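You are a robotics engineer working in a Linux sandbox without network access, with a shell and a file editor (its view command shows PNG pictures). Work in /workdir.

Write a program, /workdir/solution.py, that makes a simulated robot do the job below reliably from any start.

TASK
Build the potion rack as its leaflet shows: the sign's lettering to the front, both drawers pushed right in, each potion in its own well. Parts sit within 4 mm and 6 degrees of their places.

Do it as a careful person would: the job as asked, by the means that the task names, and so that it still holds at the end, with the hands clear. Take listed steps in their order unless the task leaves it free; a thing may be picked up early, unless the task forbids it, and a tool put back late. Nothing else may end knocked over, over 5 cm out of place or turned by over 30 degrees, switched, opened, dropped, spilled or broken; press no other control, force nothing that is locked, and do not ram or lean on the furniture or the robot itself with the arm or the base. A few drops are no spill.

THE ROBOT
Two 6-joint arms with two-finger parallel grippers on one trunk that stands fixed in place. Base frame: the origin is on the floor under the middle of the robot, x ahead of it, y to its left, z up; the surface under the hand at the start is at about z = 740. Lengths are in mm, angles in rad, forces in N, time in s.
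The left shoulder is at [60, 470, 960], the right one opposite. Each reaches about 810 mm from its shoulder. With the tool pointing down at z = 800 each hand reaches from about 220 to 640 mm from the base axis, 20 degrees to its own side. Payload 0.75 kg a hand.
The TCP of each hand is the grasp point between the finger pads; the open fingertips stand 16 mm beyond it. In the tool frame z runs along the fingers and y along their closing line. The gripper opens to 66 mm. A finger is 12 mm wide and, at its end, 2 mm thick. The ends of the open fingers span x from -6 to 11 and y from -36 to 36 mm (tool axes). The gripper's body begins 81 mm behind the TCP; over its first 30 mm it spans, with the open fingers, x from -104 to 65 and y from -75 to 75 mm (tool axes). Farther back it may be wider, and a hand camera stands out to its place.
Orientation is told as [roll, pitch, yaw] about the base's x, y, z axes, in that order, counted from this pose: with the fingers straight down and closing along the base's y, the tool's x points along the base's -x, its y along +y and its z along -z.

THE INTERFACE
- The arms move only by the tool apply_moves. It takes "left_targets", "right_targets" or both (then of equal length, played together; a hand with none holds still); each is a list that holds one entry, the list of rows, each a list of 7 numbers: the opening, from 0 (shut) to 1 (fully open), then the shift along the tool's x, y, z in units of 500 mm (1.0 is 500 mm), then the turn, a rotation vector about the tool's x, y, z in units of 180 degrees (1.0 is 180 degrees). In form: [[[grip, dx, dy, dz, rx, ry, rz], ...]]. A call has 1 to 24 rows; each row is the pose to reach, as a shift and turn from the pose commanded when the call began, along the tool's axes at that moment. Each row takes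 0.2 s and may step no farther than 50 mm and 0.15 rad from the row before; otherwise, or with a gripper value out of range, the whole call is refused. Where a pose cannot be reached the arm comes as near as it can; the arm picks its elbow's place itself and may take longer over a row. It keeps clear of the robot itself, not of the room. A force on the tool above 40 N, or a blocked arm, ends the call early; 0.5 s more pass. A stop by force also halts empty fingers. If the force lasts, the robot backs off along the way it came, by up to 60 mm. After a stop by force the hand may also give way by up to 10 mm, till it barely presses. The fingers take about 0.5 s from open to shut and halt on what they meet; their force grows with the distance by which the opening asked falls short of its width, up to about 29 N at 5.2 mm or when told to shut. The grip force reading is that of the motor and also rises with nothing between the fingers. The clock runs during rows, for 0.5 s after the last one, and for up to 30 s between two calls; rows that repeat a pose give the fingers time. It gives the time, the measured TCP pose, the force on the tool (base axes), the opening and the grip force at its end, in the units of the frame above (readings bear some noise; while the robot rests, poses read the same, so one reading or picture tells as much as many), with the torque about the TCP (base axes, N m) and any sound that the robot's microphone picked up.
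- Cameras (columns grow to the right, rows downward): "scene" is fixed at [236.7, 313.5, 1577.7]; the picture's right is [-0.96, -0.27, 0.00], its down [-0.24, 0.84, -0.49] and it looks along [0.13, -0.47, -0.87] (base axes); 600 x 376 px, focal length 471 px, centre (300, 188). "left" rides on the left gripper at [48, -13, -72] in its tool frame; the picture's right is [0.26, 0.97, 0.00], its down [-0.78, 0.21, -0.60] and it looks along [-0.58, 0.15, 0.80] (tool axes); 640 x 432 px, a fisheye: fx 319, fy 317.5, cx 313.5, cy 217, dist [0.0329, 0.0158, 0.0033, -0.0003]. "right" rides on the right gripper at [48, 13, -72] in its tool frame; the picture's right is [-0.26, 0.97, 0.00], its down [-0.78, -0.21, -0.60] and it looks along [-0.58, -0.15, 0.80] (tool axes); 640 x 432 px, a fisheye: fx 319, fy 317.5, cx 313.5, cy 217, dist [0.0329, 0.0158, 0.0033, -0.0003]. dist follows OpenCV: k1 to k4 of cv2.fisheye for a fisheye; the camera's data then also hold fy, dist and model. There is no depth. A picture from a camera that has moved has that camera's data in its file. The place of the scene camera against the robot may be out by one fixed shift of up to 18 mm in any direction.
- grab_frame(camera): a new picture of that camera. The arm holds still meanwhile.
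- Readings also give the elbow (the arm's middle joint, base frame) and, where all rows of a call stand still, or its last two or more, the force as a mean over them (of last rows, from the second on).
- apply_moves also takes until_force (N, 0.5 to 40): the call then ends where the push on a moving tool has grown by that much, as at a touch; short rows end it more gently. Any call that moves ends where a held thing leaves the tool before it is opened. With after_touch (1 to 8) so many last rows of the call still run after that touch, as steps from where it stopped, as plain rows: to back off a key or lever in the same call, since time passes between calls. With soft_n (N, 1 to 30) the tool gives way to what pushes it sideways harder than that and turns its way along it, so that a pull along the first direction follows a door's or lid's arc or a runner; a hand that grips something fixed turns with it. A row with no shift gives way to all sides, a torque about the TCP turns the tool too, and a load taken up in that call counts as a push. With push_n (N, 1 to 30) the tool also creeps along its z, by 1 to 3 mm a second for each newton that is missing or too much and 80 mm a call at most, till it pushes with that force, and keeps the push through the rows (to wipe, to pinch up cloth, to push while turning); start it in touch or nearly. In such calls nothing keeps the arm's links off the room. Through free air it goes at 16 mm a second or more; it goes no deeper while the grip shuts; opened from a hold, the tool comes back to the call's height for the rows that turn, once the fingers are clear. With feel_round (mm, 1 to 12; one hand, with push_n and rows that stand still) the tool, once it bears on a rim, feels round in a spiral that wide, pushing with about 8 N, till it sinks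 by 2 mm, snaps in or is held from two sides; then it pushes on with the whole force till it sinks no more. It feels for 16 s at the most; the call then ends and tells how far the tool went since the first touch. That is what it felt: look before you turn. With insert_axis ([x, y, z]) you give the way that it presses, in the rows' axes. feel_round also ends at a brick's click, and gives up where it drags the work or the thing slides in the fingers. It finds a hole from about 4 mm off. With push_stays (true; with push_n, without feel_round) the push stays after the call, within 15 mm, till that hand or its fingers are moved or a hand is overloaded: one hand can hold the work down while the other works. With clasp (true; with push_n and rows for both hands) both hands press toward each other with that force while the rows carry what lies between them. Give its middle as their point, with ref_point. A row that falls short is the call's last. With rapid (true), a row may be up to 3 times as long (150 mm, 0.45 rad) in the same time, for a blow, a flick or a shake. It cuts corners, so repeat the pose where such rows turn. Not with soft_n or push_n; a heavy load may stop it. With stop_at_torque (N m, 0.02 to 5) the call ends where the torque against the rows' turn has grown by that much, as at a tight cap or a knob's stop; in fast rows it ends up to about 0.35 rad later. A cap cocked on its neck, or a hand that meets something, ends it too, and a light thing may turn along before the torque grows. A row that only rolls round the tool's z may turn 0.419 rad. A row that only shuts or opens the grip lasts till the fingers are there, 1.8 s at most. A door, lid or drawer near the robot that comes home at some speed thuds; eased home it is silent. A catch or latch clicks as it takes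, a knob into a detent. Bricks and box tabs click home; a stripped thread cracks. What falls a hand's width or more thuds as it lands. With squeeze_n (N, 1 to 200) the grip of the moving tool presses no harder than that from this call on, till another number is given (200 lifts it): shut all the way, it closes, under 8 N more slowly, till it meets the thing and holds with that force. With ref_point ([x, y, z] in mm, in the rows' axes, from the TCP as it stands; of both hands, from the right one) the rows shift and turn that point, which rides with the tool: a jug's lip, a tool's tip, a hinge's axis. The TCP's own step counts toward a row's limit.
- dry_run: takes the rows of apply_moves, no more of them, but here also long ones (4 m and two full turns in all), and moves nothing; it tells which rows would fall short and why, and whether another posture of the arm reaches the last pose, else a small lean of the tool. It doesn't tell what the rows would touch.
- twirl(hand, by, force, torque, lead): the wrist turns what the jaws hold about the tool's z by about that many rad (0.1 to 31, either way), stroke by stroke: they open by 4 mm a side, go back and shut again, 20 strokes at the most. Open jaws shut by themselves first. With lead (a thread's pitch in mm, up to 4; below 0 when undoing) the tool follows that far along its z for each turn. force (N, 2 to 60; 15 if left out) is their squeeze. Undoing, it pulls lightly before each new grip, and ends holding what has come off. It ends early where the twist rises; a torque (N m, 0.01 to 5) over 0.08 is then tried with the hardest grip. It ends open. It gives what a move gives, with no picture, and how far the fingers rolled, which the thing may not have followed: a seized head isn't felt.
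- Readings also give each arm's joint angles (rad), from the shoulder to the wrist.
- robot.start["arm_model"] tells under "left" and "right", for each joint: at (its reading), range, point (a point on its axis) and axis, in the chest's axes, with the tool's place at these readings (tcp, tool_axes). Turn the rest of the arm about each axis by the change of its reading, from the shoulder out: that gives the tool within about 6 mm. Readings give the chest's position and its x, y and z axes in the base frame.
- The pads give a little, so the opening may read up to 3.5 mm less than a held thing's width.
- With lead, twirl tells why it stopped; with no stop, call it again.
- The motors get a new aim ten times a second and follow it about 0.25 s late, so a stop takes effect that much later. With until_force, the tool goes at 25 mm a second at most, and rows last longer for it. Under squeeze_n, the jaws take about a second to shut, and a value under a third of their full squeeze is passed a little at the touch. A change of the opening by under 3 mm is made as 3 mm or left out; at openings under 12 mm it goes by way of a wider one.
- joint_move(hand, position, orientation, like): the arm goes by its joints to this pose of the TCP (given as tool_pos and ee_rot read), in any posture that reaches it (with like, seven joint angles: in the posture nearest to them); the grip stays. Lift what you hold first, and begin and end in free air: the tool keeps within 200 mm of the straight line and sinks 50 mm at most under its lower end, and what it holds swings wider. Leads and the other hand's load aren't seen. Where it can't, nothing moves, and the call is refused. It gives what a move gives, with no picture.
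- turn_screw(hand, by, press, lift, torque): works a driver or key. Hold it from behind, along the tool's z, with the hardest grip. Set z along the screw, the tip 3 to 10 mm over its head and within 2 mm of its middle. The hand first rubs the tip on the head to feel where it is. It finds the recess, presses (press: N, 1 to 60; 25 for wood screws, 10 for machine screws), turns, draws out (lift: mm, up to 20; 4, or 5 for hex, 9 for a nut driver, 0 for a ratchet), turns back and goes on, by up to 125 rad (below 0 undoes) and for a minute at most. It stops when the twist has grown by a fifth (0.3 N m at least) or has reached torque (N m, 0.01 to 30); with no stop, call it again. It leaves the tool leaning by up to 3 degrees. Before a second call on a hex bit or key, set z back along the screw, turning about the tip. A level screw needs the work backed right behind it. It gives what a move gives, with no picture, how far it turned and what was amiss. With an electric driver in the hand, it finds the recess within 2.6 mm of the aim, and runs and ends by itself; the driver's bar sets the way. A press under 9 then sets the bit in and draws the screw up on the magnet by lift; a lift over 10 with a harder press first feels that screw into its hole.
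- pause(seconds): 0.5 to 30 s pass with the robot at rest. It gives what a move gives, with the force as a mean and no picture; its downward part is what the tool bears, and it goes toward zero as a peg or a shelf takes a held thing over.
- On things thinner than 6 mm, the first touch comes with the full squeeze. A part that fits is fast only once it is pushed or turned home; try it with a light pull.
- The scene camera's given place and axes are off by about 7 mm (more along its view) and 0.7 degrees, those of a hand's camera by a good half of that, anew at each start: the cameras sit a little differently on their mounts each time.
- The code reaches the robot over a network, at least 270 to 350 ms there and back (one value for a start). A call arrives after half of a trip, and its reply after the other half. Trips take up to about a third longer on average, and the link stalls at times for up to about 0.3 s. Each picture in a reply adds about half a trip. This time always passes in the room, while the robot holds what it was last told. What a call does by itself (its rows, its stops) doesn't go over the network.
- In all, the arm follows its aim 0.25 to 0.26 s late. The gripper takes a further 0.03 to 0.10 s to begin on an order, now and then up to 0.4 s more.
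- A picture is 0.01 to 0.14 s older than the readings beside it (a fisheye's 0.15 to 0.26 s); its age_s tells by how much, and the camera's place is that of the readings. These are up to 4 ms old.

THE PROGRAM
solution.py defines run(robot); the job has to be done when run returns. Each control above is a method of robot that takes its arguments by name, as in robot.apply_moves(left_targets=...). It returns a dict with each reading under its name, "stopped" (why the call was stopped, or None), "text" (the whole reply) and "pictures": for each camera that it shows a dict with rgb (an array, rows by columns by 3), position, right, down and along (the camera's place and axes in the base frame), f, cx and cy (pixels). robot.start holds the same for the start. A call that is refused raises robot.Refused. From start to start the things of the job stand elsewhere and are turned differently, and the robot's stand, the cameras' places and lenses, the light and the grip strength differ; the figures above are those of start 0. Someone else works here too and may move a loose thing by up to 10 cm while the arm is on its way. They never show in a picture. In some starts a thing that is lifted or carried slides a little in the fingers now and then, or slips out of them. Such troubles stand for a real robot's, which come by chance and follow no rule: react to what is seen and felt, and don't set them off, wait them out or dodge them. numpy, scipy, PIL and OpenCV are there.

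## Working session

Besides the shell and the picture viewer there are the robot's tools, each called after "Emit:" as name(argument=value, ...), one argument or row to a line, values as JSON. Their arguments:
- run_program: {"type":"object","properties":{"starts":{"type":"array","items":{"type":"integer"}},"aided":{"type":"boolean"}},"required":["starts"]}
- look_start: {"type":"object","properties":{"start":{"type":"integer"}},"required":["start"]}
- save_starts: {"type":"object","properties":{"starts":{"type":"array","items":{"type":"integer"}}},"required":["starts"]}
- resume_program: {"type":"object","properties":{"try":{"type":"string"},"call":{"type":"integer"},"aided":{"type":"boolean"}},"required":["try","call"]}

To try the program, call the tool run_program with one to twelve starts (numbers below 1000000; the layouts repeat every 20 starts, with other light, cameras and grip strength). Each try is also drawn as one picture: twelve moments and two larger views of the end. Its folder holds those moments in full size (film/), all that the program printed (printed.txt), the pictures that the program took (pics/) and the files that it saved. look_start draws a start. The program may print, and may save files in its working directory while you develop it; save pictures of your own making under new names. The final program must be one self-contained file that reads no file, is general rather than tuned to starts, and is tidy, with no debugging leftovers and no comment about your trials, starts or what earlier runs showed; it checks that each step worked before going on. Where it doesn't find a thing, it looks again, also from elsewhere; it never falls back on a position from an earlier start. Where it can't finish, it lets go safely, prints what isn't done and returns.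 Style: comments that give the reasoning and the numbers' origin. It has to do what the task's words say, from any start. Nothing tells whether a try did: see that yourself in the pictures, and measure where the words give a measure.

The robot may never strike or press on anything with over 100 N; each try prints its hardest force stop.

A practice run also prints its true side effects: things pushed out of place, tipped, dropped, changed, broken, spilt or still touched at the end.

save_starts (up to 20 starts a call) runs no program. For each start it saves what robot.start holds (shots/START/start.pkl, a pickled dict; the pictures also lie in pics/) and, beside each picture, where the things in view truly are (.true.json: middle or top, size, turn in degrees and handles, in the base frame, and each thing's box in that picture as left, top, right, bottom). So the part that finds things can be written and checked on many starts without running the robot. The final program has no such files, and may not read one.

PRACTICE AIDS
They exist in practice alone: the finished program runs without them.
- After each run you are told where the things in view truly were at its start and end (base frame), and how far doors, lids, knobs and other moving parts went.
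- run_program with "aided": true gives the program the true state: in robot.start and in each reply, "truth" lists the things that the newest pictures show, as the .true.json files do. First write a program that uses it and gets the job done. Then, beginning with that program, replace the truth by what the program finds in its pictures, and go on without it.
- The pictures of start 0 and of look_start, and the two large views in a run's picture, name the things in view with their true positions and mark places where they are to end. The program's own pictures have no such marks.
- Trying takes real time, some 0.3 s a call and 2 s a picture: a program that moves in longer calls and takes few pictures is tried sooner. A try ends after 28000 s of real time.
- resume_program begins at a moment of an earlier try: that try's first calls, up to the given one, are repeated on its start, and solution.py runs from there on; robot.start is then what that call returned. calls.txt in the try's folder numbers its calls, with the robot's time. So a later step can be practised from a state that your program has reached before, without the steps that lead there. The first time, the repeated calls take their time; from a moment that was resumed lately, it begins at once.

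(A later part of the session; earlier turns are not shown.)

```bash
cd /workdir && cat src/f_plan.py src/g_route.py src/h_places.py
```

```text
from e_bench import *

# ----------------------------------------------------------------------------
# Grasps, clearances and paths
# ----------------------------------------------------------------------------

PINCH = np.array([4.4, 0, 11])  # the middle of the patch with which the fingertips hold, in the tool's frame
FAR = 25.0  # gaps beyond this aren't worked out


def gap(shape, where, other, other_where):
    """The distance between two shapes; below 0 where they overlap."""
    relative, least = inv(other_where) @ where, FAR
    if np.linalg.norm(apply(relative, shape.middle) - other.middle) < shape.radius + other.radius + FAR:
        for a, b, a_in_b in (shape, other, relative), (other, shape, inv(relative)):
            points = apply(a_in_b, a.wires)
            points = points[((points > b.low - FAR) & (points < b.high + FAR)).all(1)]
            least = min(least, b.gaps(points).min(initial=FAR))
    return least


@functools.lru_cache(None)
def hand_shape(hand_sign, opening):
    fingers = [moved(shift(y=side * opening / 2), solid) for side in (-1, 1) for solid in sum(finger_solids(side), [])]
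    return Shape([], fingers + palm_solids(hand_sign))


class Grasp:
    """The tool's pose in a part's frame. flaw rates it for carrying, seating_flaw for fitting the part in."""

    def __init__(self, tool, width, flaw, seating_flaw):
        self.tool, self.width, self.flaw, self.seating_flaw = tool, width, flaw, seating_flaw
        self.pinch = apply(tool, PINCH)
        self.wide, self.loose = int(min(width + 18, OPENING)), int(min(width + 8, OPENING))

    def fits(self, width):
        """The pads give, so the opening reads up to 3.5 mm less than the part's width."""
        return max(self.width - 4, 0.6) < width < self.width + 2.5


# Where each kind of part can be pinched: the point, the closing line, the width, and the two flaws.
# Only one of the places that a part's symmetry makes alike is listed.
NEVER = np.inf
PINCHES = {
    "side": [((x, 0, z), EY, 8, flaw, seating) for x, z, flaw, seating in (
        (-42, 36, 0.8, 3), (-22, 38, 0.3, 0.2), (-4, 40, 0.1, 0), (0, 56, 0, 0.4), (2, 78, 0, 1.5), (20, 44, 0, 0.9),
        (22, 76, 0, 2), (44, 40, 0.3, 3), (44, 70, 0.2, 4), (44, 105, 0.2, 8), (44, 138, 0.3, NEVER))]
    + [((44, y, z), EX, 24, 2 + abs(y) / 3, NEVER) for y in (-3, 0, 3) for z in (112, 135)]
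    + [((-46, y, 32), EZ, 36, 3.5, NEVER) for y in (-3, 3)],
    "divider": [((x, 0, z), EY, 8, 0, seating) for x, z, seating in ((0, 32, 0), (-11, 32, 0.2), (-24, 34, 2.5))]
    + [((x, y, z), EZ, width, 3, NEVER) for x, z, width in ((-29, 31.5, 35), (-10, 24.5, 49)) for y in (-3, 3)],
    "tread": [((0, y, 9), EX, 42, y / 100, y / 25) for y in (0, 10, 20, 35)]
    + [((0, 66, 9), EX, 42, 0.8, NEVER), ((0, 76, 7), EZ, 14, 1, NEVER), ((-12, 0, 7), EZ, 14, 1, 3), ((0, 50, 5), EX, 42, 1.5, NEVER)],
    "sign": [((0, y, z), EX, 6, abs(y) / 80, abs(y) / 60)
             for y, z in ((0, 27), (-24, 26), (24, 26), (-48, 25), (48, 25), (-72, 22), (72, 22))]
    + [((x, y, width / 2), EZ, width, 3, NEVER) for x in (-3.5, 3.5) for y, width in ((-42, 38), (0, 40), (42, 38))],
    "drawer": [((-19, 0, 21), EY, 57, 0.2, 0), ((6, 0, 21), EY, 57, 0, 3)]
    + [((-27.5, y, 27), EX, 5, 0.5, 0.5) for y in (-15, 15)] + [((6, y, 23), EY, 3, 1, NEVER) for y in (-27, 27)]
    + [((6, y, 15.5), EZ, 31, 2, NEVER) for y in (-25, 25)],
    "potion": [((0, 0, 21), EY, 22, 0, 0), ((0, 0, 44), EY, 9.4, 1, 2)],
}
SYMMETRIES = {"divider": 2, "tread": 2, "potion": 24}  # turns about z that leave a part the same


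def pinching(point, across, angles):
    """The tool's poses that shut on a point along a line, coming at it from these angles round that line."""
    for angle, sign in itertools.product(angles, (1, -1)):
        along = rot(across * angle * DEG) @ np.roll(across, 1)
        yield pose(point, np.column_stack([np.cross(sign * across, along), sign * across, along])) @ shift(*-PINCH)


@functools.lru_cache(None)
def grasps_of(name):
    """All ways of coming at the pinches in which the hand clears the part itself."""
    found, shape = [], SHAPES[name]
    for point, across, width, *flaws in PINCHES[name.split()[-1]]:
        # The upper tread goes in between the posts, where a few degrees count.
        for tool in pinching(point, across, np.arange(0, 360, 7.5 if name == "tread" else 15)):
            grasp = Grasp(tool, width, *flaws)
            room = min(gap(hand_shape(0, grasp.wide), tool @ shift(z=-back), shape, np.eye(4)) for back in (0, 20, 45))
            if room > 3.5 and gap(hand_shape(0, int(width + 3)), tool, shape, np.eye(4)) > 0.3:
                found.append(grasp)
    if name == "tread":
        # With one finger in a well, the hand stays in front of the posts and can lean, which gives more reach.
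        found += [Grasp(tool, 11.5, 1.5, 2) for y in (-WELL_Y, WELL_Y)
                  for tool in pinching((-15.2, y, 13), EX, (250, 255, 270, 285, 290))]
    return found


def symmetries_of(name):
    count = SYMMETRIES.get(name.split()[-1], 1)
    return [turn(EZ, 360 * k / count) for k in range(count)]


def posture_flaw(arm, tools):
    """Rates the postures for a stack of tool poses; infinite where the arm can't work in them."""
    tools = shift(*-arm.error.state[12:15]) @ tools
    q = arm.kinematics.joints(tools) - arm.error.state[:6]
    stretch, wrist = arm.kinematics.stretch(tools), q[..., 4] / DEG
    margin = np.minimum(q - arm.kinematics.limits[:, 0], arm.kinematics.limits[:, 1] - q).min(-1)
    # The arm is straight at 606 mm. A straight wrist is singular, and a folded one nears the forearm.
    flaw = (np.maximum(stretch - 555, 0) / 25) ** 2 + (np.maximum(45 - wrist, 0) / 12) ** 2
    flaw = flaw + (np.maximum(wrist - 92, 0) / 12) ** 2 + 0.1 * q[..., 3] ** 2 + 0.03 * q[..., 5] ** 2
    return np.where((stretch < 598) & (wrist > 22) & (wrist < 112) & (margin > 0.12), flaw, np.inf)


def crowding(arm, opening, tools, obstacles):
    """Rates how near the hand comes to the obstacles in these poses; infinite where it would touch."""
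    shape, flaw = hand_shape(arm.kinematics.hand_sign, opening), 0.0
    for body in obstacles:
        where = body.pose
        least = min(gap(shape, tool, body.shape, where) for tool in tools)
        if least < 1:
            return np.inf
        # Within 3.5 mm the hand's error may make it graze, which is harmless on the board and the plinth.
        nearness = (max(12 - least, 0) / 5) ** 2 + 3 * max(3.5 - least, 0)
        flaw += nearness * (0.3 if body.name in ("board", "plinth") else 1)
    return flaw


def forearm_points(arm, q):
    points = arm.kinematics.frames(q + arm.error.state[:6])[0] + arm.error.state[12:15]
    return np.linspace(points[2], points[3], 8)


def room_at(bench, arm, q):
    """The least gap between the arm, with what it holds, and all else."""
    tool, other = arm.error.true_pose(q), bench.other(arm)
    moving = [(hand_shape(arm.kinematics.hand_sign, int(max(arm.opening, arm.width))), tool)]
    if arm.held:
        moving.append((arm.held.shape, tool @ arm.held.local))
    obstacles = bench.obstacles(arm.held) + other.bodies
    least = min(gap(*mover, body.shape, body.pose) for mover in moving for body in obstacles)
    # A forearm is taken as 40 mm in radius.
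    own, others = forearm_points(arm, q), forearm_points(other, other.q)
    least = min([least, np.linalg.norm(own[:, None] - others, axis=2).min() - 80]
                + [shape.gaps(apply(inv(where), others)).min() - 40 for shape, where in moving]
                + [body.shape.gaps(apply(inv(body.pose), own)).min() - 40 for body in obstacles])
    return least


def raised(arm, q, height):
    """The posture so much higher, drawn in toward the shoulder as far as the reach asks for."""
    tool = shift(z=height) @ arm.kinematics.tool(q)
    inward = unit((arm.kinematics.shoulder - apply(tool, (0, 0, -HAND))) * (1, 1, 0))
    for _ in range(30):
        if arm.kinematics.stretch(tool) > 590:
            tool = shift(*8 * inward) @ tool
    return arm.kinematics.joints(tool)


def plan_path(bench, arm, goal):
    """Postures, one to a row, that lead to the goal posture: straight if there is room, else over the top."""
    def spaced(*corners):
        path = []
        for a, b in zip(corners, corners[1:]):
            steps = int(np.abs((b - a) / (0.05, 0.05, 0.07, 0.1, 0.1, 0.12)).max()) + 1
            path.extend(np.linspace(a, b, steps + 1)[1:])
        return path

    def has_room(path, wanted):
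        # Near its two ends, a path needn't have more room than the ends have.
        for k in random.permutation(len(path)):
            needed = min(wanted, ends[0] - 1 + 2 * k, ends[1] - 1 + 2 * (len(path) - 1 - k))
            if path[k][4] < 0.25 or room_at(bench, arm, path[k]) < needed:
                return False
        return True

    random, start = np.random.default_rng(0), arm.q
    ends = room_at(bench, arm, start), room_at(bench, arm, goal)
    heights = sorted(itertools.product((0, 50, 110, 180), repeat=2), key=sum)
    for wanted, strays in (20, 0), (20, 1), (12, 0), (12, 3), (6, 3):
        for (first, last), _ in itertools.product(heights, range(max(strays, 1))):
            corners = [start] + [raised(arm, start, first)] * (first > 0) + [raised(arm, goal, last)] * (last > 0) + [goal]
            if strays:
                k = 1 + (first > 0)
                corners.insert(k, (corners[k - 1] + corners[k]) / 2 + random.normal((0, -0.3, 0, 0, 0, 0), (0.25, 0.2, 0.25, 0.4, 0.3, 0.7)))
            limits = arm.kinematics.limits
            if all(((q > limits[:, 0]) & (q < limits[:, 1])).all() for q in corners[1:]) and has_room(spaced(*corners), wanted):
                return spaced(*corners)
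    return None
from f_plan import *

# ----------------------------------------------------------------------------
# Which hand takes a part how, and whether it has to change hands on the way
# ----------------------------------------------------------------------------

LIFT = 35.0  # clears the 12 mm rails and the 14 mm slots with room to spare
STAND_OFF = 60.0  # from so far back along the fingers the camera has the whole pinch in view
NEAR_OFF = 26.0  # the last stop: the fingertips are still outside the part
PEEP = 50  # an opening at which the camera sees well between the fingers
STANDS_ALONE = ("tread", "drawer", "potion")


class Hold:
    """An arm with a grasp. The part is relabelled by twin, one of its symmetries; way is how it is fitted in."""

    def __init__(self, flaw, arm, grasp, twin=np.eye(4), way=None):
        self.flaw, self.arm, self.grasp, self.twin, self.way = flaw, arm, grasp, twin, way


def best_holds(bench, part, where, pairs, ways, opening):
    """For each pair of arm and grasp, the best twin and way at this pose of the part; best first.

    A way's steps are displacements, in the part's axes: the hand carries the part through them, and it
    comes or goes with open fingers at the last one.
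    """
    obstacles, holds = bench.obstacles(part), []
    options = list(itertools.product(symmetries_of(part.name), ways))
    twins = np.array([twin for twin, _ in options])
    passing = np.array([[where @ step for step in way.steps] for _, way in options])
    backs = np.array([shift(z=-back) for back in (0, 25, STAND_OFF)])
    for arm, grasp in pairs:
        tools = twins @ grasp.tool
        carried = passing @ tools[:, None]
        free = carried[:, -1:] @ backs
        flaws = posture_flaw(arm, np.concatenate([free, carried[:, :-1]], 1))
        flaws = (flaws.max(1) + flaws[:, 0]) / 2 + [way.flaw(arm, apply(twin, grasp.pinch)) for twin, way in options]
        best = Hold(np.inf, arm, grasp)
        for k in np.argsort(flaws)[:12]:
            if flaws[k] < best.flaw - 0.1:
                flaw = flaws[k] + crowding(arm, getattr(grasp, opening), free[k], obstacles)
                if flaw < best.flaw:
                    flaw += crowding(arm, int(grasp.width), carried[k, :-1], obstacles) / 2
                if flaw < best.flaw:
                    best = Hold(flaw, arm, grasp, *options[k])
        if best.flaw < np.inf:
            best.flaw += 1.5 * part.failures[arm, grasp]
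            holds.append(best)
    return sorted(holds, key=lambda hold: hold.flaw)


class Upward:
    def __init__(self, where):
        self.steps = [inv(where) @ shift(z=LIFT) @ where, np.eye(4)]

    def flaw(self, arm, pinch):
        return 0.0


def pickups(bench, part, where, pairs=None):
    pairs = pairs or list(itertools.product(bench.arms, grasps_of(part.name)))
    holds = best_holds(bench, part, where, pairs, [Upward(where)], "wide")
    for hold in holds:
        hold.flaw += hold.grasp.flaw
    return sorted(holds, key=lambda hold: hold.flaw)


def seatings(bench, part, place, pairs):
    pairs = [(arm, grasp) for arm, grasp in pairs if grasp.seating_flaw < NEVER]
    holds = best_holds(bench, part, place.pose, pairs, place.ways, "loose")
    for hold in holds:
        hold.flaw += hold.grasp.seating_flaw
    return sorted(holds, key=lambda hold: hold.flaw)


def meeting(bench, part, giver, taker, twin):
    """The best pose of the part in the air for passing it on, with its flaw; None if the hands would clash."""
    given, taken = giver.grasp.tool, twin @ taker.grasp.tool
    hands = [hand_shape(hold.arm.kinematics.hand_sign, hold.grasp.wide) for hold in (giver, taker)]
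    room = min(gap(hands[0], given @ shift(z=-a), hands[1], taken @ shift(z=-b)) for a, b in ((0, 0), (25, 0), (0, 25)))
    if room < 12 or given[:3, 2] @ taken[:3, 2] > 0.45:
        return None
    # The hands come from their own sides. The turn about the line between them and the place are free.
    across = unit(given[:3, 2] - taken[:3, 2]) * giver.arm.kinematics.hand_sign
    other = unit(np.cross(across, np.roll(given[:3, 1], 1) + 0.1 * given[:3, 0]))
    centred = inv(pose((given[:3, 3] + taken[:3, 3]) / 2, np.column_stack([other, across, np.cross(other, across)])))
    wheres = np.array([shift(x, y, z) @ turn(EX, roll) @ turn(EY, angle) @ centred
                       for x, y, z, roll, angle in itertools.product((300, 360, 420), (-60, 0, 60), (900, 950, 1000),
                                                                     (-25, 0, 25), range(0, 360, 30))])
    flaws = (wheres[:, 2, 3] - 900) / 500 + (max(20 - room, 0) / 5) ** 2
    for hold, tool in (giver, given), (taker, taken):
        flaws = flaws + np.maximum(*(posture_flaw(hold.arm, wheres @ tool @ shift(z=-back)) for back in (0, STAND_OFF)))
    for k in np.argsort(flaws)[:60]:
        moving = [(part.shape, wheres[k])] + [(hand, wheres[k] @ tool @ shift(z=-back))
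                                              for hand, tool in zip(hands, (given, taken)) for back in (0, STAND_OFF)]
        if flaws[k] < np.inf and all(gap(*mover, body.shape, body.pose) >= FAR for mover in moving for body in bench.obstacles(part)):
            return flaws[k], wheres[k]
    return None


def free_spots(bench, part):
    """Upright poses on the board that leave the part well clear of all else, the handiest first."""
    yaws = {"tread": (0, 30, 60, 90, 120, 150), "drawer": (0, 60, -60)}.get(part.name, (0,))
    spots = [bench.board.pose @ shift(x, y) @ turn(EZ, yaw)
             for x in range(-155, 0, 15) for y in range(-300, 301, 30) for yaw in yaws]
    spots.sort(key=lambda spot: np.hypot(spot[0, 3] - 330, spot[1, 3]))
    board = bench.board.shape
    for spot in spots:
        corners = apply(inv(bench.board.pose) @ spot, part.shape.corners)[:, :2]
        if ((corners > board.low[:2] + 3) & (corners < board.high[:2] - 3)).all() and all(
                gap(part.shape, spot, body.shape, body.pose) > 18 for body in bench.things[1:] if body is not part):
            if gap(part.shape, shift(z=4) @ spot, board, bench.board.pose) > 3.9:
                yield spot


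class Route:
    """The next moves for a part: its first hold, then straight to its seat, to the other hand or to a spot."""

    def __init__(self, flaw, first, seat=None, taker=None, meeting=None, spot=None):
        self.flaw, self.first, self.seat, self.taker, self.meeting, self.spot = flaw, first, seat, taker, meeting, spot


def direct_route(firsts, seats):
    seat_of = {(seat.arm, seat.grasp): seat for seat in seats}
    routes = [Route(first.flaw + seat.flaw, first, seat=seat) for first in firsts if (seat := seat_of.get((first.arm, first.grasp)))]
    return min(routes, key=lambda route: route.flaw, default=Route(np.inf, None))


def route_by_spot(bench, part, firsts, seats, best):
    """Improves on the best route by setting the part down and taking it anew."""
    def leg(holds, spot):
        before = {(hold.arm, hold.grasp): hold for hold in holds}
        return min(((there.flaw + before[there.arm, there.grasp].flaw, before[there.arm, there.grasp], there.twin)
                    for there in pickups(bench, part, spot, list(before))), key=lambda one: one[0], default=(np.inf,) * 3)

    if part.kind in STANDS_ALONE and best.flaw > firsts[0].flaw + seats[0].flaw + 3:
        firsts, seats = ([hold for arm in bench.arms for hold in [h for h in holds if h.arm is arm][:count]]
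                         for holds, count in ((firsts, 8 if best.first else 40), (seats, 8)))
        for spot in itertools.islice(free_spots(bench, part), 30):
            flaw, first, twin = leg(firsts, spot)
            if flaw + seats[0].flaw + 3 < best.flaw and (flaw := flaw + leg(seats, spot)[0] + 3) < best.flaw:
                best = Route(flaw, first, spot=spot @ twin)
    return best


def route_by_hands(bench, part, firsts, seats, best):
    """Improves on the best route by passing the part to the other hand. That counts as a larger flaw than a spot."""
    pairs = sorted((first.flaw + seat.flaw + 4, k, n) for k, first in enumerate(firsts[:150]) for n, seat in enumerate(seats)
                   if first.arm is not seat.arm)
    twins, met = symmetries_of(part.name), 0
    for flaw, k, n in pairs[:3000]:
        for twin in twins[::max(len(twins) // 4, 1)] if flaw < best.flaw and met < 25 else ():
            found = meeting(bench, part, firsts[k], seats[n], twin)
            met += found is not None
            if found and flaw + found[0] < best.flaw:
                best = Route(flaw + found[0], firsts[k], taker=Hold(0.0, seats[n].arm, seats[n].grasp, twin), meeting=found[1])
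    return best


def best_route(bench, part, firsts, seats):
    return route_by_hands(bench, part, firsts, seats, route_by_spot(bench, part, firsts, seats, direct_route(firsts, seats)))


def relay_route(bench, part, firsts, seats):
    """The last resort: the other hand takes the part anyhow, so long as a route leads on from there."""
    best, met = Route(np.inf, None), 0
    takers = [(first, Hold(first.flaw + grasp.flaw + 1.5 * part.failures[bench.other(first.arm), grasp], bench.other(first.arm), grasp, twin))
              for first in firsts[:12] for grasp in grasps_of(part.name) for twin in symmetries_of(part.name)[:2]]
    for k in np.argsort([taker.flaw for _, taker in takers] + RANDOM.uniform(0, 2, len(takers)))[:1500]:
        first, taker = takers[k]
        found = meeting(bench, part, first, taker, taker.twin)
        if found and taker.flaw + found[0] + 4 < best.flaw:
            flaw, met = found[0] + 4 + best_route(bench, part, [taker], seats).flaw, met + 1
            if flaw < best.flaw:
                best = Route(flaw, first, taker=taker, meeting=found[1])
            if met >= (6 if best.first else 25):
                break
    return best


def plan_route(bench, part, place):
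    """The best route from where the part is, lying or held, or None."""
    pairs = list(itertools.product(bench.arms, grasps_of(part.name)))
    held = [(arm, arm.grasp) for arm in bench.arms if arm.held is part]
    firsts = [Hold(0.0, *pair) for pair in held] or pickups(bench, part, part.pose)
    seats = seatings(bench, part, place, pairs + held)
    for plan in (best_route, relay_route) if firsts and seats else ():
        route = plan(bench, part, firsts, seats)
        if route.first:
            return route
    return None
from g_route import *

# ----------------------------------------------------------------------------
# The places in the rack and the ways into them
# ----------------------------------------------------------------------------


class Way:
    """How a part is felt into an opening with 0.4 mm of play a side, by a hand that is steady to 1 mm.

    The part comes in tilted and a little aside, so that one corner is sure to dip into the opening. Dragged
    under a light push, that corner meets the opening's wall just as the rest of the part is free to drop in.
    A displacement is the pivot's shift from its place (mm) and the part's turn (degrees, a rotation vector).
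    entry is the displacement at the first touch, and end the one at which the fingers let go. Each sweep
    is a direction, the shift to be reached along it, and the depth that ends it sooner. swing is the
    direction of one more sweep that is made without the push.
    """

    def __init__(self, pivot, entry, sweeps, end=(0, 0, 0, 0, 0, 0), inward=-EZ, swing=None):
        self.pivot, self.entry, self.end = (np.array(vector, float) for vector in (pivot, entry, end))
        self.sweeps, self.inward, self.swing = sweeps, inward, swing
        self.steps = [self.displaced(displacement) for displacement in (self.before(20), self.entry, self.end)]

    def before(self, mm):
        return self.entry - np.concatenate([self.inward * mm, np.zeros(3)])

    def displaced(self, displacement):
        return pose(self.pivot + displacement[:3], rot(displacement[3:] * DEG)) @ shift(*-self.pivot)

    def displacement(self, displaced):
        return np.concatenate([apply(displaced, self.pivot) - self.pivot, rotvec(displaced[:3, :3]) / DEG])

    def flaw(self, arm, pinch):
        """Pressing on a corner twists the part in the fingers the more, the farther off to the side they hold it.
        A drag toward the arm's shoulder turns that joint's friction round, and the light push gets heavy."""
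        outward = unit(EX + arm.kinematics.hand_sign * EY)
        heavy = np.mean([1 - direction @ outward for direction, *_ in self.sweeps])
        return (np.linalg.norm(np.cross(pinch - self.pivot, self.inward)) / 40) ** 2 + heavy


def plate_ways(front, back):
    """One end of the tab dips into the slot, is drawn across it, and then along it to the slot's end.

    The other end is 9.5 mm higher, which keeps it off the rim meanwhile: there it would stick.
    """
    tilt = np.arcsin(9.5 / (back - front)) / DEG
    return [Way((x, 0, 0), (-4 * end, -1.8 * side, 14, -3 * side, tilt * end, 0), [(side * EY, 3, 4)], swing=end * EX)
            for x, end in ((front, -1), (back, 1)) for side in (-1, 1)]


def tread_ways(height):
    """The front edge is low. The sides lean by 3.3 degrees in their slots before the holes slide on the pegs."""
    return [Way((0, 0, 0), (-2, -1.3 * side, 12.6, 0, -7, 0), [(side * EY, 1.5 + height / 17, 4), (EX, 1.5, 4)],
                (0, 0, 1.2, 0, -2.5, 0)) for side in (-1, 1)]


def sign_ways():
    """First its notches drop over the forks' back prongs. Then it is drawn forward, into the forks:
    under a drag the other way the rack would tip."""
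    return [Way((-3, 0, 0), (3.5, -2.5 * side, 19.5, 0, -10, 0), [(side * EY, 2.5 + 164 / 17, 4), (-EX, 2.5, 11)]) for side in (-1, 1)]


def drawer_ways():
    """One back corner leads. 40 mm short of home the drawer stands firmly, and the fingers are still outside."""
    return [Way((42.5, 28.5 * side, 0), (-68, -2.2 * side, 2.5, 0, 0, -6 * side), [(side * EY, 2.5, 5)], (-42, 0, 1, 0, 0, 0), EX)
            for side in (-1, 1)]


def potion_ways():
    return [Way(11 * toward, (*(-2.2 * toward[:2]), 7, *(7 * np.cross(EZ, toward))), [(toward, 2.5, 4)])
            for toward in (unit(EX + EY), unit(EX - EY))]


# How far each kind of part can be from its place while it sits in it: mm along and degrees about x, y and z.
PLAYS = {"side": (0.4, 0.4, 0.1, 3.5, 0.3, 0.7), "divider": (0.4, 0.4, 0.1, 3.5, 0.3, 1), "tread": (0.8, 5, 0.5, 0.4, 1, 0.7),
         "sign": (1.2, 8, 0.5, 0.4, 4, 0.8), "drawer": (0.8, 1, 0.2, 0.3, 0.3, 1.5), "potion": (1.5, 3, 0.5, 2, 2, 0.1)}


class Place:
    """Where a part belongs, in the plinth's frame, and the places of the parts that it sits on."""

    def __init__(self, plinth, title, at, ways, supports=()):
        self.plinth, self.title, self.local, self.ways, self.supports = plinth, title, shift(*at), ways, supports
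        self.name = title if "potion" in title else title.split()[-1]
        self.play, self.part = np.multiply(PLAYS[title.split()[-1]], (1, 1, 1, DEG, DEG, DEG)), None

    @property
    def pose(self):
        """The place follows the parts under it within their play."""
        plinth, strays = self.plinth.pose, []
        for support in self.supports:
            if support.part:
                shape = support.part.shape
                nearest = np.clip((inv(support.local) @ self.local)[:3, 3], shape.low, shape.high)
                strays.append(apply(inv(plinth) @ support.part.pose, nearest) - apply(support.local, nearest))
        return plinth @ shift(*np.mean(strays or [np.zeros(3)], axis=0)) @ self.local


def leaflet_steps(plinth):
    """The leaflet's steps 2 to 9 (the plinth of step 1 lies ready); left and right are as seen from the front."""
    def both(titles, x, y, z, ways, supports=()):
        return [Place(plinth, title, (x, y * side, z), ways, supports) for title, side in zip(titles, (1, -1))]

    sides = both(("left side", "right side"), 6, SIDE_Y, 6, plate_ways(-36, 34))
    lower = Place(plinth, "lower tread", (-29, 0, 56), tread_ways(48), sides)
    upper = Place(plinth, "upper tread", (15, 0, 98), tread_ways(90), sides)
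    return [sides,
            [Place(plinth, "divider", (-13, 0, 6), plate_ways(-22, 22))],
            [lower],
            [upper],
            [Place(plinth, "sign", (50, 0, 150), sign_ways(), sides)],
            both(("left drawer", "right drawer"), -19.5, 33, PLINTH_TOP, drawer_ways()),
            both(("blue potion", "green potion"), 15, WELL_Y, 98 + WELL_FLOOR, potion_ways(), [upper]),
            both(("red potion", "yellow potion"), -29, WELL_Y, 56 + WELL_FLOOR, potion_ways(), [lower])]
```

```bash
cd /workdir && cat src/i_act.py src/j_find.py
```

```text
from h_places import *

# ----------------------------------------------------------------------------
# Taking a part, passing it on and setting it down
# ----------------------------------------------------------------------------


def travel(bench, arm, tool):
    """Brings the hand to a true pose along a path that clears everything."""
    arm.resync()
    path = plan_path(bench, arm, arm.error.joints_for(tool))
    if path is None:
        raise Mishap(f"no free path for the {arm.name} arm")
    arm.trim[:] = 0
    arm.play(path)


def park(bench, arm):
    """High and off to its own side, out of the other arm's way and of the scene camera's view."""
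    parked = pose(arm.kinematics.shoulder + (250, -20 * arm.kinematics.hand_sign, 60), FINGERS_DOWN)
    if apart(arm.hand.pose, parked)[0] > 60:
        travel(bench, arm, parked)


def viewpoint(bench, arm, target, direction, distance):
    """The rating and the tool's pose for a view of the target from about that direction and distance."""
    random = np.random.default_rng(0)
    directions = unit(unit(np.asarray(direction, float)) + random.normal(0, 0.25, (60, 3)) * np.linspace(0, 1.5, 60)[:, None])
    cameras = []
    for along in directions:
        right = unit(np.cross(along, (0.1, 1, 0)))
        camera = pose(target - along * distance, np.column_stack([right, np.cross(along, right), along]))
        cameras += [camera @ turn(EZ, roll) for roll in range(0, 360, 20)]
    # The fingers fill the lower half of the picture, so the target is put 15 degrees above the middle.
    tools = np.array(cameras) @ turn(EX, -15) @ inv(arm.camera.local)
    flaws = posture_flaw(arm, tools) + 10 * (1 - np.array(cameras)[:, :3, 2] @ directions[0])
    for k in np.argsort(flaws)[:40]:
        if flaws[k] < np.inf and room_at(bench, arm, arm.error.joints_for(tools[k])) > 22:
            return flaws[k], tools[k]
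    return np.inf, None


def sight(bench, arm, part):
    bench.look(arm, part)
    if part.doubtful:
        raise Mishap(f"the {part.name} isn't where it was")


def close_on(bench, part, hold):
    """Comes at the part along the fingers, checking its place twice on the way, and shuts them on it."""
    arm, grasp = hold.arm, hold.grasp

    def tool(back):
        return part.pose @ hold.twin @ grasp.tool @ shift(z=-back)

    arm.opening = grasp.wide
    part.failures[arm, grasp] += 1  # until it has worked
    planned = tool(0)
    travel(bench, arm, tool(STAND_OFF))
    for _ in range(2):
        sight(bench, arm, part)
        moved_off = max(np.divide(apart(planned, tool(0)), (8, 8))) > 1
        if part.parent is None and (moved_off or any(other.doubtful for other in bench.parts)):
            raise Mishap(f"things have moved, so the grasp of the {part.name} has to be planned anew")
        if part.support[0] < 10:
            raise Mishap(f"the {arm.name} hand's camera can't see the {part.name}")
        arm.settle(tool(NEAR_OFF), 1.5, 1.0, 3)
    arm.move(tool(0), 8)
    if apart(arm.hand.pose, tool(0))[0] < 6:
        arm.settle(tool(0), 1.5, 1.0, 2)
        arm.grip(0)
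    if not grasp.fits(arm.width):
        arm.grip(min(arm.width + 6, grasp.wide))
        arm.move(arm.hand.pose @ shift(z=-STAND_OFF), 10)
        raise Mishap(f"the fingers missed the {part.name}")
    part.failures[arm, grasp] -= 1


def hold_fast(part, hold):
    """The pads square the part up. What the hand missed its aim by in their plane remains."""
    arm, pinch = hold.arm, hold.grasp.tool @ shift(*PINCH)
    arm.held, arm.grasp = part, hold.grasp
    missed = to_twist(inv(part.pose @ hold.twin @ pinch) @ arm.hand.pose @ shift(*PINCH)) * (1, 0, 1, 0, 1, 0)
    part.attach(arm.hand, pinch @ from_twist(missed) @ shift(*-PINCH), PINCH)
    if part.place:
        part.place.part = part.place = None


def has_slid(arm):
    """Whether the part has left its planned grasp by more than the plan's clearances allow. If so, notes the real one."""
    grasp, real = arm.grasp, inv(arm.held.local)
    if max(np.divide(apart(grasp.tool, real), (4, 5))) < 1:
        return False
    arm.grasp = Grasp(real, grasp.width, grasp.flaw, grasp.seating_flaw)
    return True


def let_go(arm):
    """Opens the fingers a little and draws them back the way they came."""
    part, where = arm.held, arm.held.pose
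    arm.held = None
    if part.parent is arm.hand:
        part.lay(where, 1.5, 2)
    arm.grip(arm.grasp.loose)
    arm.move(arm.hand.pose @ shift(z=-STAND_OFF), 10)


def pick_up(bench, part, hold):
    arm = hold.arm
    park(bench, bench.other(arm))
    close_on(bench, part, hold)
    part.origin = part.pose
    hold_fast(part, hold)
    arm.move(shift(z=LIFT) @ arm.hand.pose, 8)
    sight(bench, arm, part)


def hand_over(bench, part, giver, taker, meeting):
    travel(bench, giver, meeting @ inv(part.local))
    sight(bench, giver, part)
    part.doubt = part.doubt + spread(3, 1, shift(*part.shape.middle))  # the two hands' errors differ by about so much
    close_on(bench, part, taker)
    hold_fast(part, taker)
    let_go(giver)
    sight(bench, taker.arm, part)
    park(bench, giver)


def put_down(bench, arm, spot):
    part = arm.held
    travel(bench, arm, shift(z=LIFT) @ spot @ inv(part.local))
    sight(bench, arm, part)
    arm.move(shift(z=6) @ spot @ inv(part.local), 10)
    postures = arm.line(spot @ inv(part.local), 2)
    arm.play(postures)
    arm.play(postures[-1:], force=-2 * EZ)
    let_go(arm)
    part.lay(shift(z=spot[2, 3] - part.pose[2, 3]) @ part.pose, 2, 3)
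    sight(bench, arm, part)


def lower_to_touch(arm):
    """Lowers a held part, however it sits in the fingers, until it bears on something, and lets go."""
    try:
        arm.move(shift(z=BOARD_LEVEL - arm.hand.pose[2, 3]) @ arm.hand.pose, 4, until_force=8)
    except Mishap:
        pass  # that was the touch
    let_go(arm)
from i_act import *

# ----------------------------------------------------------------------------
# Finding things that may be anywhere
# ----------------------------------------------------------------------------

# The turns that put each kind of part on its other resting faces.
ON_SIDE, ON_OTHER_SIDE, ON_BACK, ON_FRONT, ON_HEAD = (turn(*how) for how in ((EX, 90), (EX, -90), (EY, 90), (EY, -90), (EY, 180)))
TUMBLES = {"side": [ON_SIDE, ON_OTHER_SIDE], "divider": [ON_SIDE], "tread": [ON_HEAD, ON_BACK], "sign": [ON_BACK, ON_FRONT],
           "drawer": [ON_SIDE, ON_OTHER_SIDE, ON_BACK, ON_HEAD], "potion": [ON_SIDE]}


BEARINGS = unit(RANDOM.normal(size=(400, 3)))


@functools.lru_cache(None)
def skin_of(name):
    """Points spread evenly over a shape, their normals and materials, and the area that each shows to each bearing."""
    shape, found = SHAPES[name], []
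    for eye in shape.middle + 2000 * BEARINGS[:100]:
        rays = unit(shape.middle + RANDOM.uniform(-1, 1, (80, 3)) * shape.radius - eye)
        depth, solid, normal = shape.cast(eye, rays)
        found.append(np.column_stack([eye + rays * np.minimum(depth, 1e6)[:, None], normal, shape.materials[solid]])[depth < np.inf])
    found = RANDOM.permutation(np.vstack(found))[:200]
    points, normals = found[:, :3], found[:, 3:6]
    free = np.array([shape.cast(point + 0.1 * normal, BEARINGS)[0] == np.inf for point, normal in zip(points, normals)])
    area = np.maximum(normals @ BEARINGS.T, 0) * free
    return points, normals, found[:, 6].astype(int), (area / (area.mean(1, keepdims=True) + 0.03)).T


def within(area, points):
    return ((points > area[0]) & (points < area[1])).all(-1)


def density(tone, mean, deviation):
    """A normal density over the tones, bar a constant. Whole faces vary less than their rims, hence the 0.7."""
    return np.exp(-0.5 * (((tone - mean) / (0.7 * deviation)) ** 2).sum(-1)) / (0.7 * deviation).prod(-1)


class Clues:
    """What the colours of one picture, at half its size, tell about things that aren't known yet.

    A pixel speaks for a material as far as its colour is likelier for that than for what else could be
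    there: the known thing at that pixel, or whatever is common in the picture.
    """

    def __init__(self, view, known):
        self.view, coarse = view, view.rgb[::2, ::2]
        self.width, self.pixels = coarse.shape[1], 2.0 * np.indices(coarse.shape[:2])[::-1].reshape(2, -1).T
        self.rays, self.tone = view.rays(self.pixels), tones(coarse).reshape(-1, 3) - view.cast
        self.densities = np.array([[density(self.tone, mean, deviation * slack) for mean, deviation in zip(means, TONE_SPREAD)]
                                   for means, slack in zip(TONES, TONE_SLACK)], np.float32)
        cell = TONE_SPREAD[0] / 2
        bins = tuple(((self.tone - self.tone.min(0)) / cell).astype(int).T)
        counts = np.zeros(np.max(bins, 1) + 1)
        np.add.at(counts, bins, 1)
        self.common = (gaussian_filter(counts, 1)[bins] / len(self.tone) + 1e-5) * (2 * np.pi) ** 1.5 / cell.prod()
        self.otherwise, self.depth = self.common.copy(), np.full(len(self.tone), np.inf)
        self.explain(known)

    def explain(self, bodies):
        depth, _, material, upward, _ = self.view.render(bodies, self.pixels)
        nearer = depth < self.depth
        self.depth[nearer] = depth[nearer]
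        self.otherwise[nearer] = (self.common + density(self.tone, *expected_tones(material, upward)))[nearer] / 2

    def promising_rays(self, name, area, count):
        eye, rays = self.view.camera.pose[:3, 3], self.rays
        ground = eye + rays * (BOARD_LEVEL - eye[2]) / np.minimum(rays[:, 2:], -0.01)
        odds = self.densities[np.unique(SHAPES[name].materials)].max((0, 1)) / self.otherwise
        promise = np.log(np.maximum(odds, 1)) ** 3 * (self.view.shows(self.pixels) & within(area, ground[:, :2])) + 1e-12
        return rays[RANDOM.choice(len(promise), count, p=promise / promise.sum())]

    def rate(self, name, axes, origins):
        """The evidence that the thing would account for in each pose, weighted by its share of the picture."""
        points, normals, materials, areas = skin_of(name)
        eye = self.view.camera.pose
        sight = points @ (eye[:3, :3].T @ axes).transpose(0, 2, 1) + apply(inv(eye), origins)[:, None]
        distance, pixels = np.linalg.norm(sight, axis=2), self.view.project(sight)
        shown = self.view.shows(pixels)
        index = (pixels * shown[..., None] / 2 + 0.5).astype(int) @ (1, self.width)
        shown &= distance < self.depth[index] + 10
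        bearing = (((eye[:3, 3] - origins)[:, None] @ axes)[:, 0] - SHAPES[name].middle) @ BEARINGS.T
        odds = self.densities[materials, (axes[:, 2] @ normals.T < 0.7).astype(int), index] / self.otherwise[index]
        return (areas[bearing.argmax(1)] * shown * np.log(0.05 + odds) / distance).sum(1)


class Search:
    """Finds parts in a few pictures: their colours suggest poses, and their edges decide among them.

    A guess is a row of: resting face, x and y of the middle, yaw, and two angles of lean.
    """

    def __init__(self, views, board, things):
        ground = Body("ground", board.pose, SHAPES["ground"])
        self.views, self.board, self.things = views, board, list(things)
        self.clues = [Clues(view, [ground, board, *things]) for view in views]
        # The heights of the broad surfaces on which a part could have come to rest, on a 5 mm grid.
        grid = np.stack([*np.mgrid[0:800:5, -700:700:5], np.full((160, 280), BOARD_LEVEL - 9)], -1).reshape(-1, 3)
        eye, heights = np.array([400, 0, 1e4]), grid[:, 2]
        for body in board, *things:
            reach = body.shape.cast(apply(inv(body.pose), eye), unit(grid - eye) @ body.pose[:3, :3])[0]
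            heights = np.maximum(heights, eye[2] + reach * unit(grid - eye)[:, 2])
        self.levels = cv2.morphologyEx(heights.reshape(160, 280), cv2.MORPH_OPEN, np.ones((7, 7)))

    def _poses(self, shape, rests, guesses):
        axes = Rotation.from_euler("zxy", guesses[:, 3:]).as_matrix() @ rests[guesses[:, 0].astype(int)]
        cells = np.clip((guesses[:, 1:3] + (0, 700)) / 5 + 0.5, 0, (159, 279)).astype(int)
        lowest = (axes[:, 2] @ (shape.corners - shape.middle).T).min(1)
        return axes, np.column_stack([guesses[:, 1:3], self.levels[cells[:, 0], cells[:, 1]] - lowest]) - axes @ shape.middle

    def _first_guesses(self, name, area, rests, lean, clues, count=1000):
        """Each one puts some point of the thing on some promising pixel."""
        rays, eye = clues.promising_rays(name, area, count), clues.view.camera.pose[:3, 3]
        guesses = np.column_stack([RANDOM.integers(len(rests), size=count), np.zeros((count, 2)),
                                   RANDOM.uniform(-np.pi, np.pi, count), RANDOM.normal(0, lean * DEG, (count, 2))])
        points = RANDOM.choice(skin_of(name)[0], count)[..., None]
        for _ in range(3):
            axes, origins = self._poses(SHAPES[name], rests, guesses)
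            at = origins + (axes @ points)[..., 0]
            guesses[:, 1:3] += (eye + rays * (at[:, 2:] - eye[2]) / np.minimum(rays[:, 2:], -0.2) - at)[:, :2]
        return guesses

    def suggestions(self, name, area, rests, lean):
        """Breeds poses that cover the pixels which speak for the thing. Gives the best few that differ."""
        shape, rests = SHAPES[name], np.array(rests)[:, :3, :3]
        guesses = np.vstack([self._first_guesses(name, area, rests, lean, clues) for clues in self.clues for _ in rests])
        for scale in 1, 0.7, 0.5, 0.3, 0.2, 0.1, 0:
            axes, origins = self._poses(shape, rests, guesses)
            values = np.concatenate([sum(clues.rate(name, axes[k:k + 500], origins[k:k + 500]) for clues in self.clues)
                                     for k in range(0, len(guesses), 500)])
            values[~within(area, guesses[:, 1:3])] = -np.inf
            order = np.argsort(-values)
            niches = np.round(guesses[order, :4] / (1, 15 + shape.radius / 2, 15 + shape.radius / 2, 0.8))
            best = order[np.sort(np.unique(niches, axis=0, return_index=True)[1])[:int(15 + 45 * scale)]]
            steps = RANDOM.normal(0, (0, shape.radius / 6, shape.radius / 6, 0.25, lean * DEG / 2, lean * DEG / 2), (25, len(best), 6))
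            guesses = (guesses[best] + steps * scale * (np.arange(25) > 0)[:, None, None]).reshape(-1, 6)
        kept = []
        for where in (pose(origins[k], axes[k]) for k in best if values[k] > 0):
            if not any(alike(name, where, other) for other in kept) and not self._clashes(shape, where):
                kept.append(where)
        return [(where, lean / 2) for where in kept[:8]]

    def _clashes(self, shape, where):
        """Whether it cuts into a known thing or coincides with one. The plinth's slots are only drawn on it."""
        return any(gap(shape, where, body.shape, body.pose) < -3.5
                   or np.linalg.norm(apply(where, shape.middle) - apply(body.pose, body.shape.middle)) < 6
                   for body in self.things if body.name != "plinth")

    def find(self, part, poses):
        """Puts the part at the best of these poses, once fitted, if the pictures bear it out. Each comes with its lean."""
        found, last = [], part.pose
        for where, lean in poses:
            level = inv(where) @ shift(*apply(where, part.shape.middle))
            part.put(where, None, spread((5, 5, 0.7 + lean / 2), (0.7 + lean, 0.7 + lean, 9), level))
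            fit = Fit(self.views, [self.board, *self.things, part], [part]).run()
            count, share = fit.support(part)
            # A right pose has three quarters of its edge points or more, a wrong one seldom half.
            if count >= 25 and share > 0.65 and not self._clashes(part.shape, part.pose):
                found.append((count * (share - 0.55), part.pose, fit.doubt_of(part)))
            fit.restore(fit.priors)
        part.local = last
        if found:
            _, where, doubt = max(found, key=lambda one: one[0])
            part.lay(where, 1, 1)
            part.doubt = part.doubt + doubt
            self.things.append(part)
            for clues in self.clues:
                clues.explain([part])
        return bool(found)


def alike(name, a, b):
    middle = SHAPES[name].middle
    turned = min(apart(a @ twin, b)[1] for twin in symmetries_of(name))
    return np.linalg.norm(apply(a, middle) - apply(b, middle)) < 8 and turned < 15


def guess_plinth(view):
    """The plinth is redder than the board round it, in any light. Slides its outline over a plan view in 5 mm cells."""
    cells = np.stack([*np.mgrid[200:800:5, -450:450:5], np.full((120, 180), BOARD_LEVEL + PLINTH_TOP)], -1)
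    pixels = view.pixels(cells)
    tone, shown = tones(view.sample(pixels) ** (1 / GAMMA)), view.shows(pixels)
    # Neither the black fingers nor the white leaflet have a say.
    shown &= tone[..., 0] > np.percentile(tone[shown][:, 0], 75) - 0.7
    shown &= tone[..., 1] > np.median(tone[shown][:, 1]) - 0.1
    redness = tone[..., 1] - tone[..., 2]
    redness = np.clip(redness - np.median(redness[shown]), -0.15, 0.3) * shown
    guesses = []
    for yaw in range(-45, 46, 3):
        around = np.stack([*np.mgrid[-170:171:5, -170:171:5], np.zeros((69, 69))], -1) @ rot(EZ * yaw * DEG)
        outside = (np.abs(around) - SHAPES["plinth"].high)[..., :2].max(-1) - 0.1
        (inner, n), (outer, m) = ([cv2.filter2D(np.float32(image), -1, np.float32(zone), borderType=cv2.BORDER_CONSTANT)
                                   for image in (redness, shown)] for zone in (outside < 0, (outside > 0) & (outside < 30)))
        score = (inner / (n + 1) - outer / (m + 1)) * np.sqrt(np.abs(n * m) / (n + m + 1))
        guesses.append((score.max(), shift(*cells.reshape(-1, 3)[score.argmax(), :2], BOARD_LEVEL) @ turn(EZ, yaw)))
    return max(guesses, key=lambda guess: guess[0])[1]


def see_plinth(arm, view):
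    """The plinth's pose by this hand's readings, which may be tilted by their error; None if it isn't in view."""
    guess, doubt = guess_plinth(view), spread((6, 6, 14), (4, 4, 3))
    for stray in np.zeros(6), *RANDOM.multivariate_normal(np.zeros(6), doubt, 5):
        plinth = Body("plinth", guess @ from_twist(stray), SHAPES["plinth"], doubt=doubt)
        board = Body("board", np.eye(4), SHAPES["board"], plinth)
        count, share = Fit([view], [plinth, board, *arm.bodies], [plinth, board]).run(balance=True).support(plinth)
        if count > 60 and share > 0.85:
            return plinth.pose
    return None
```

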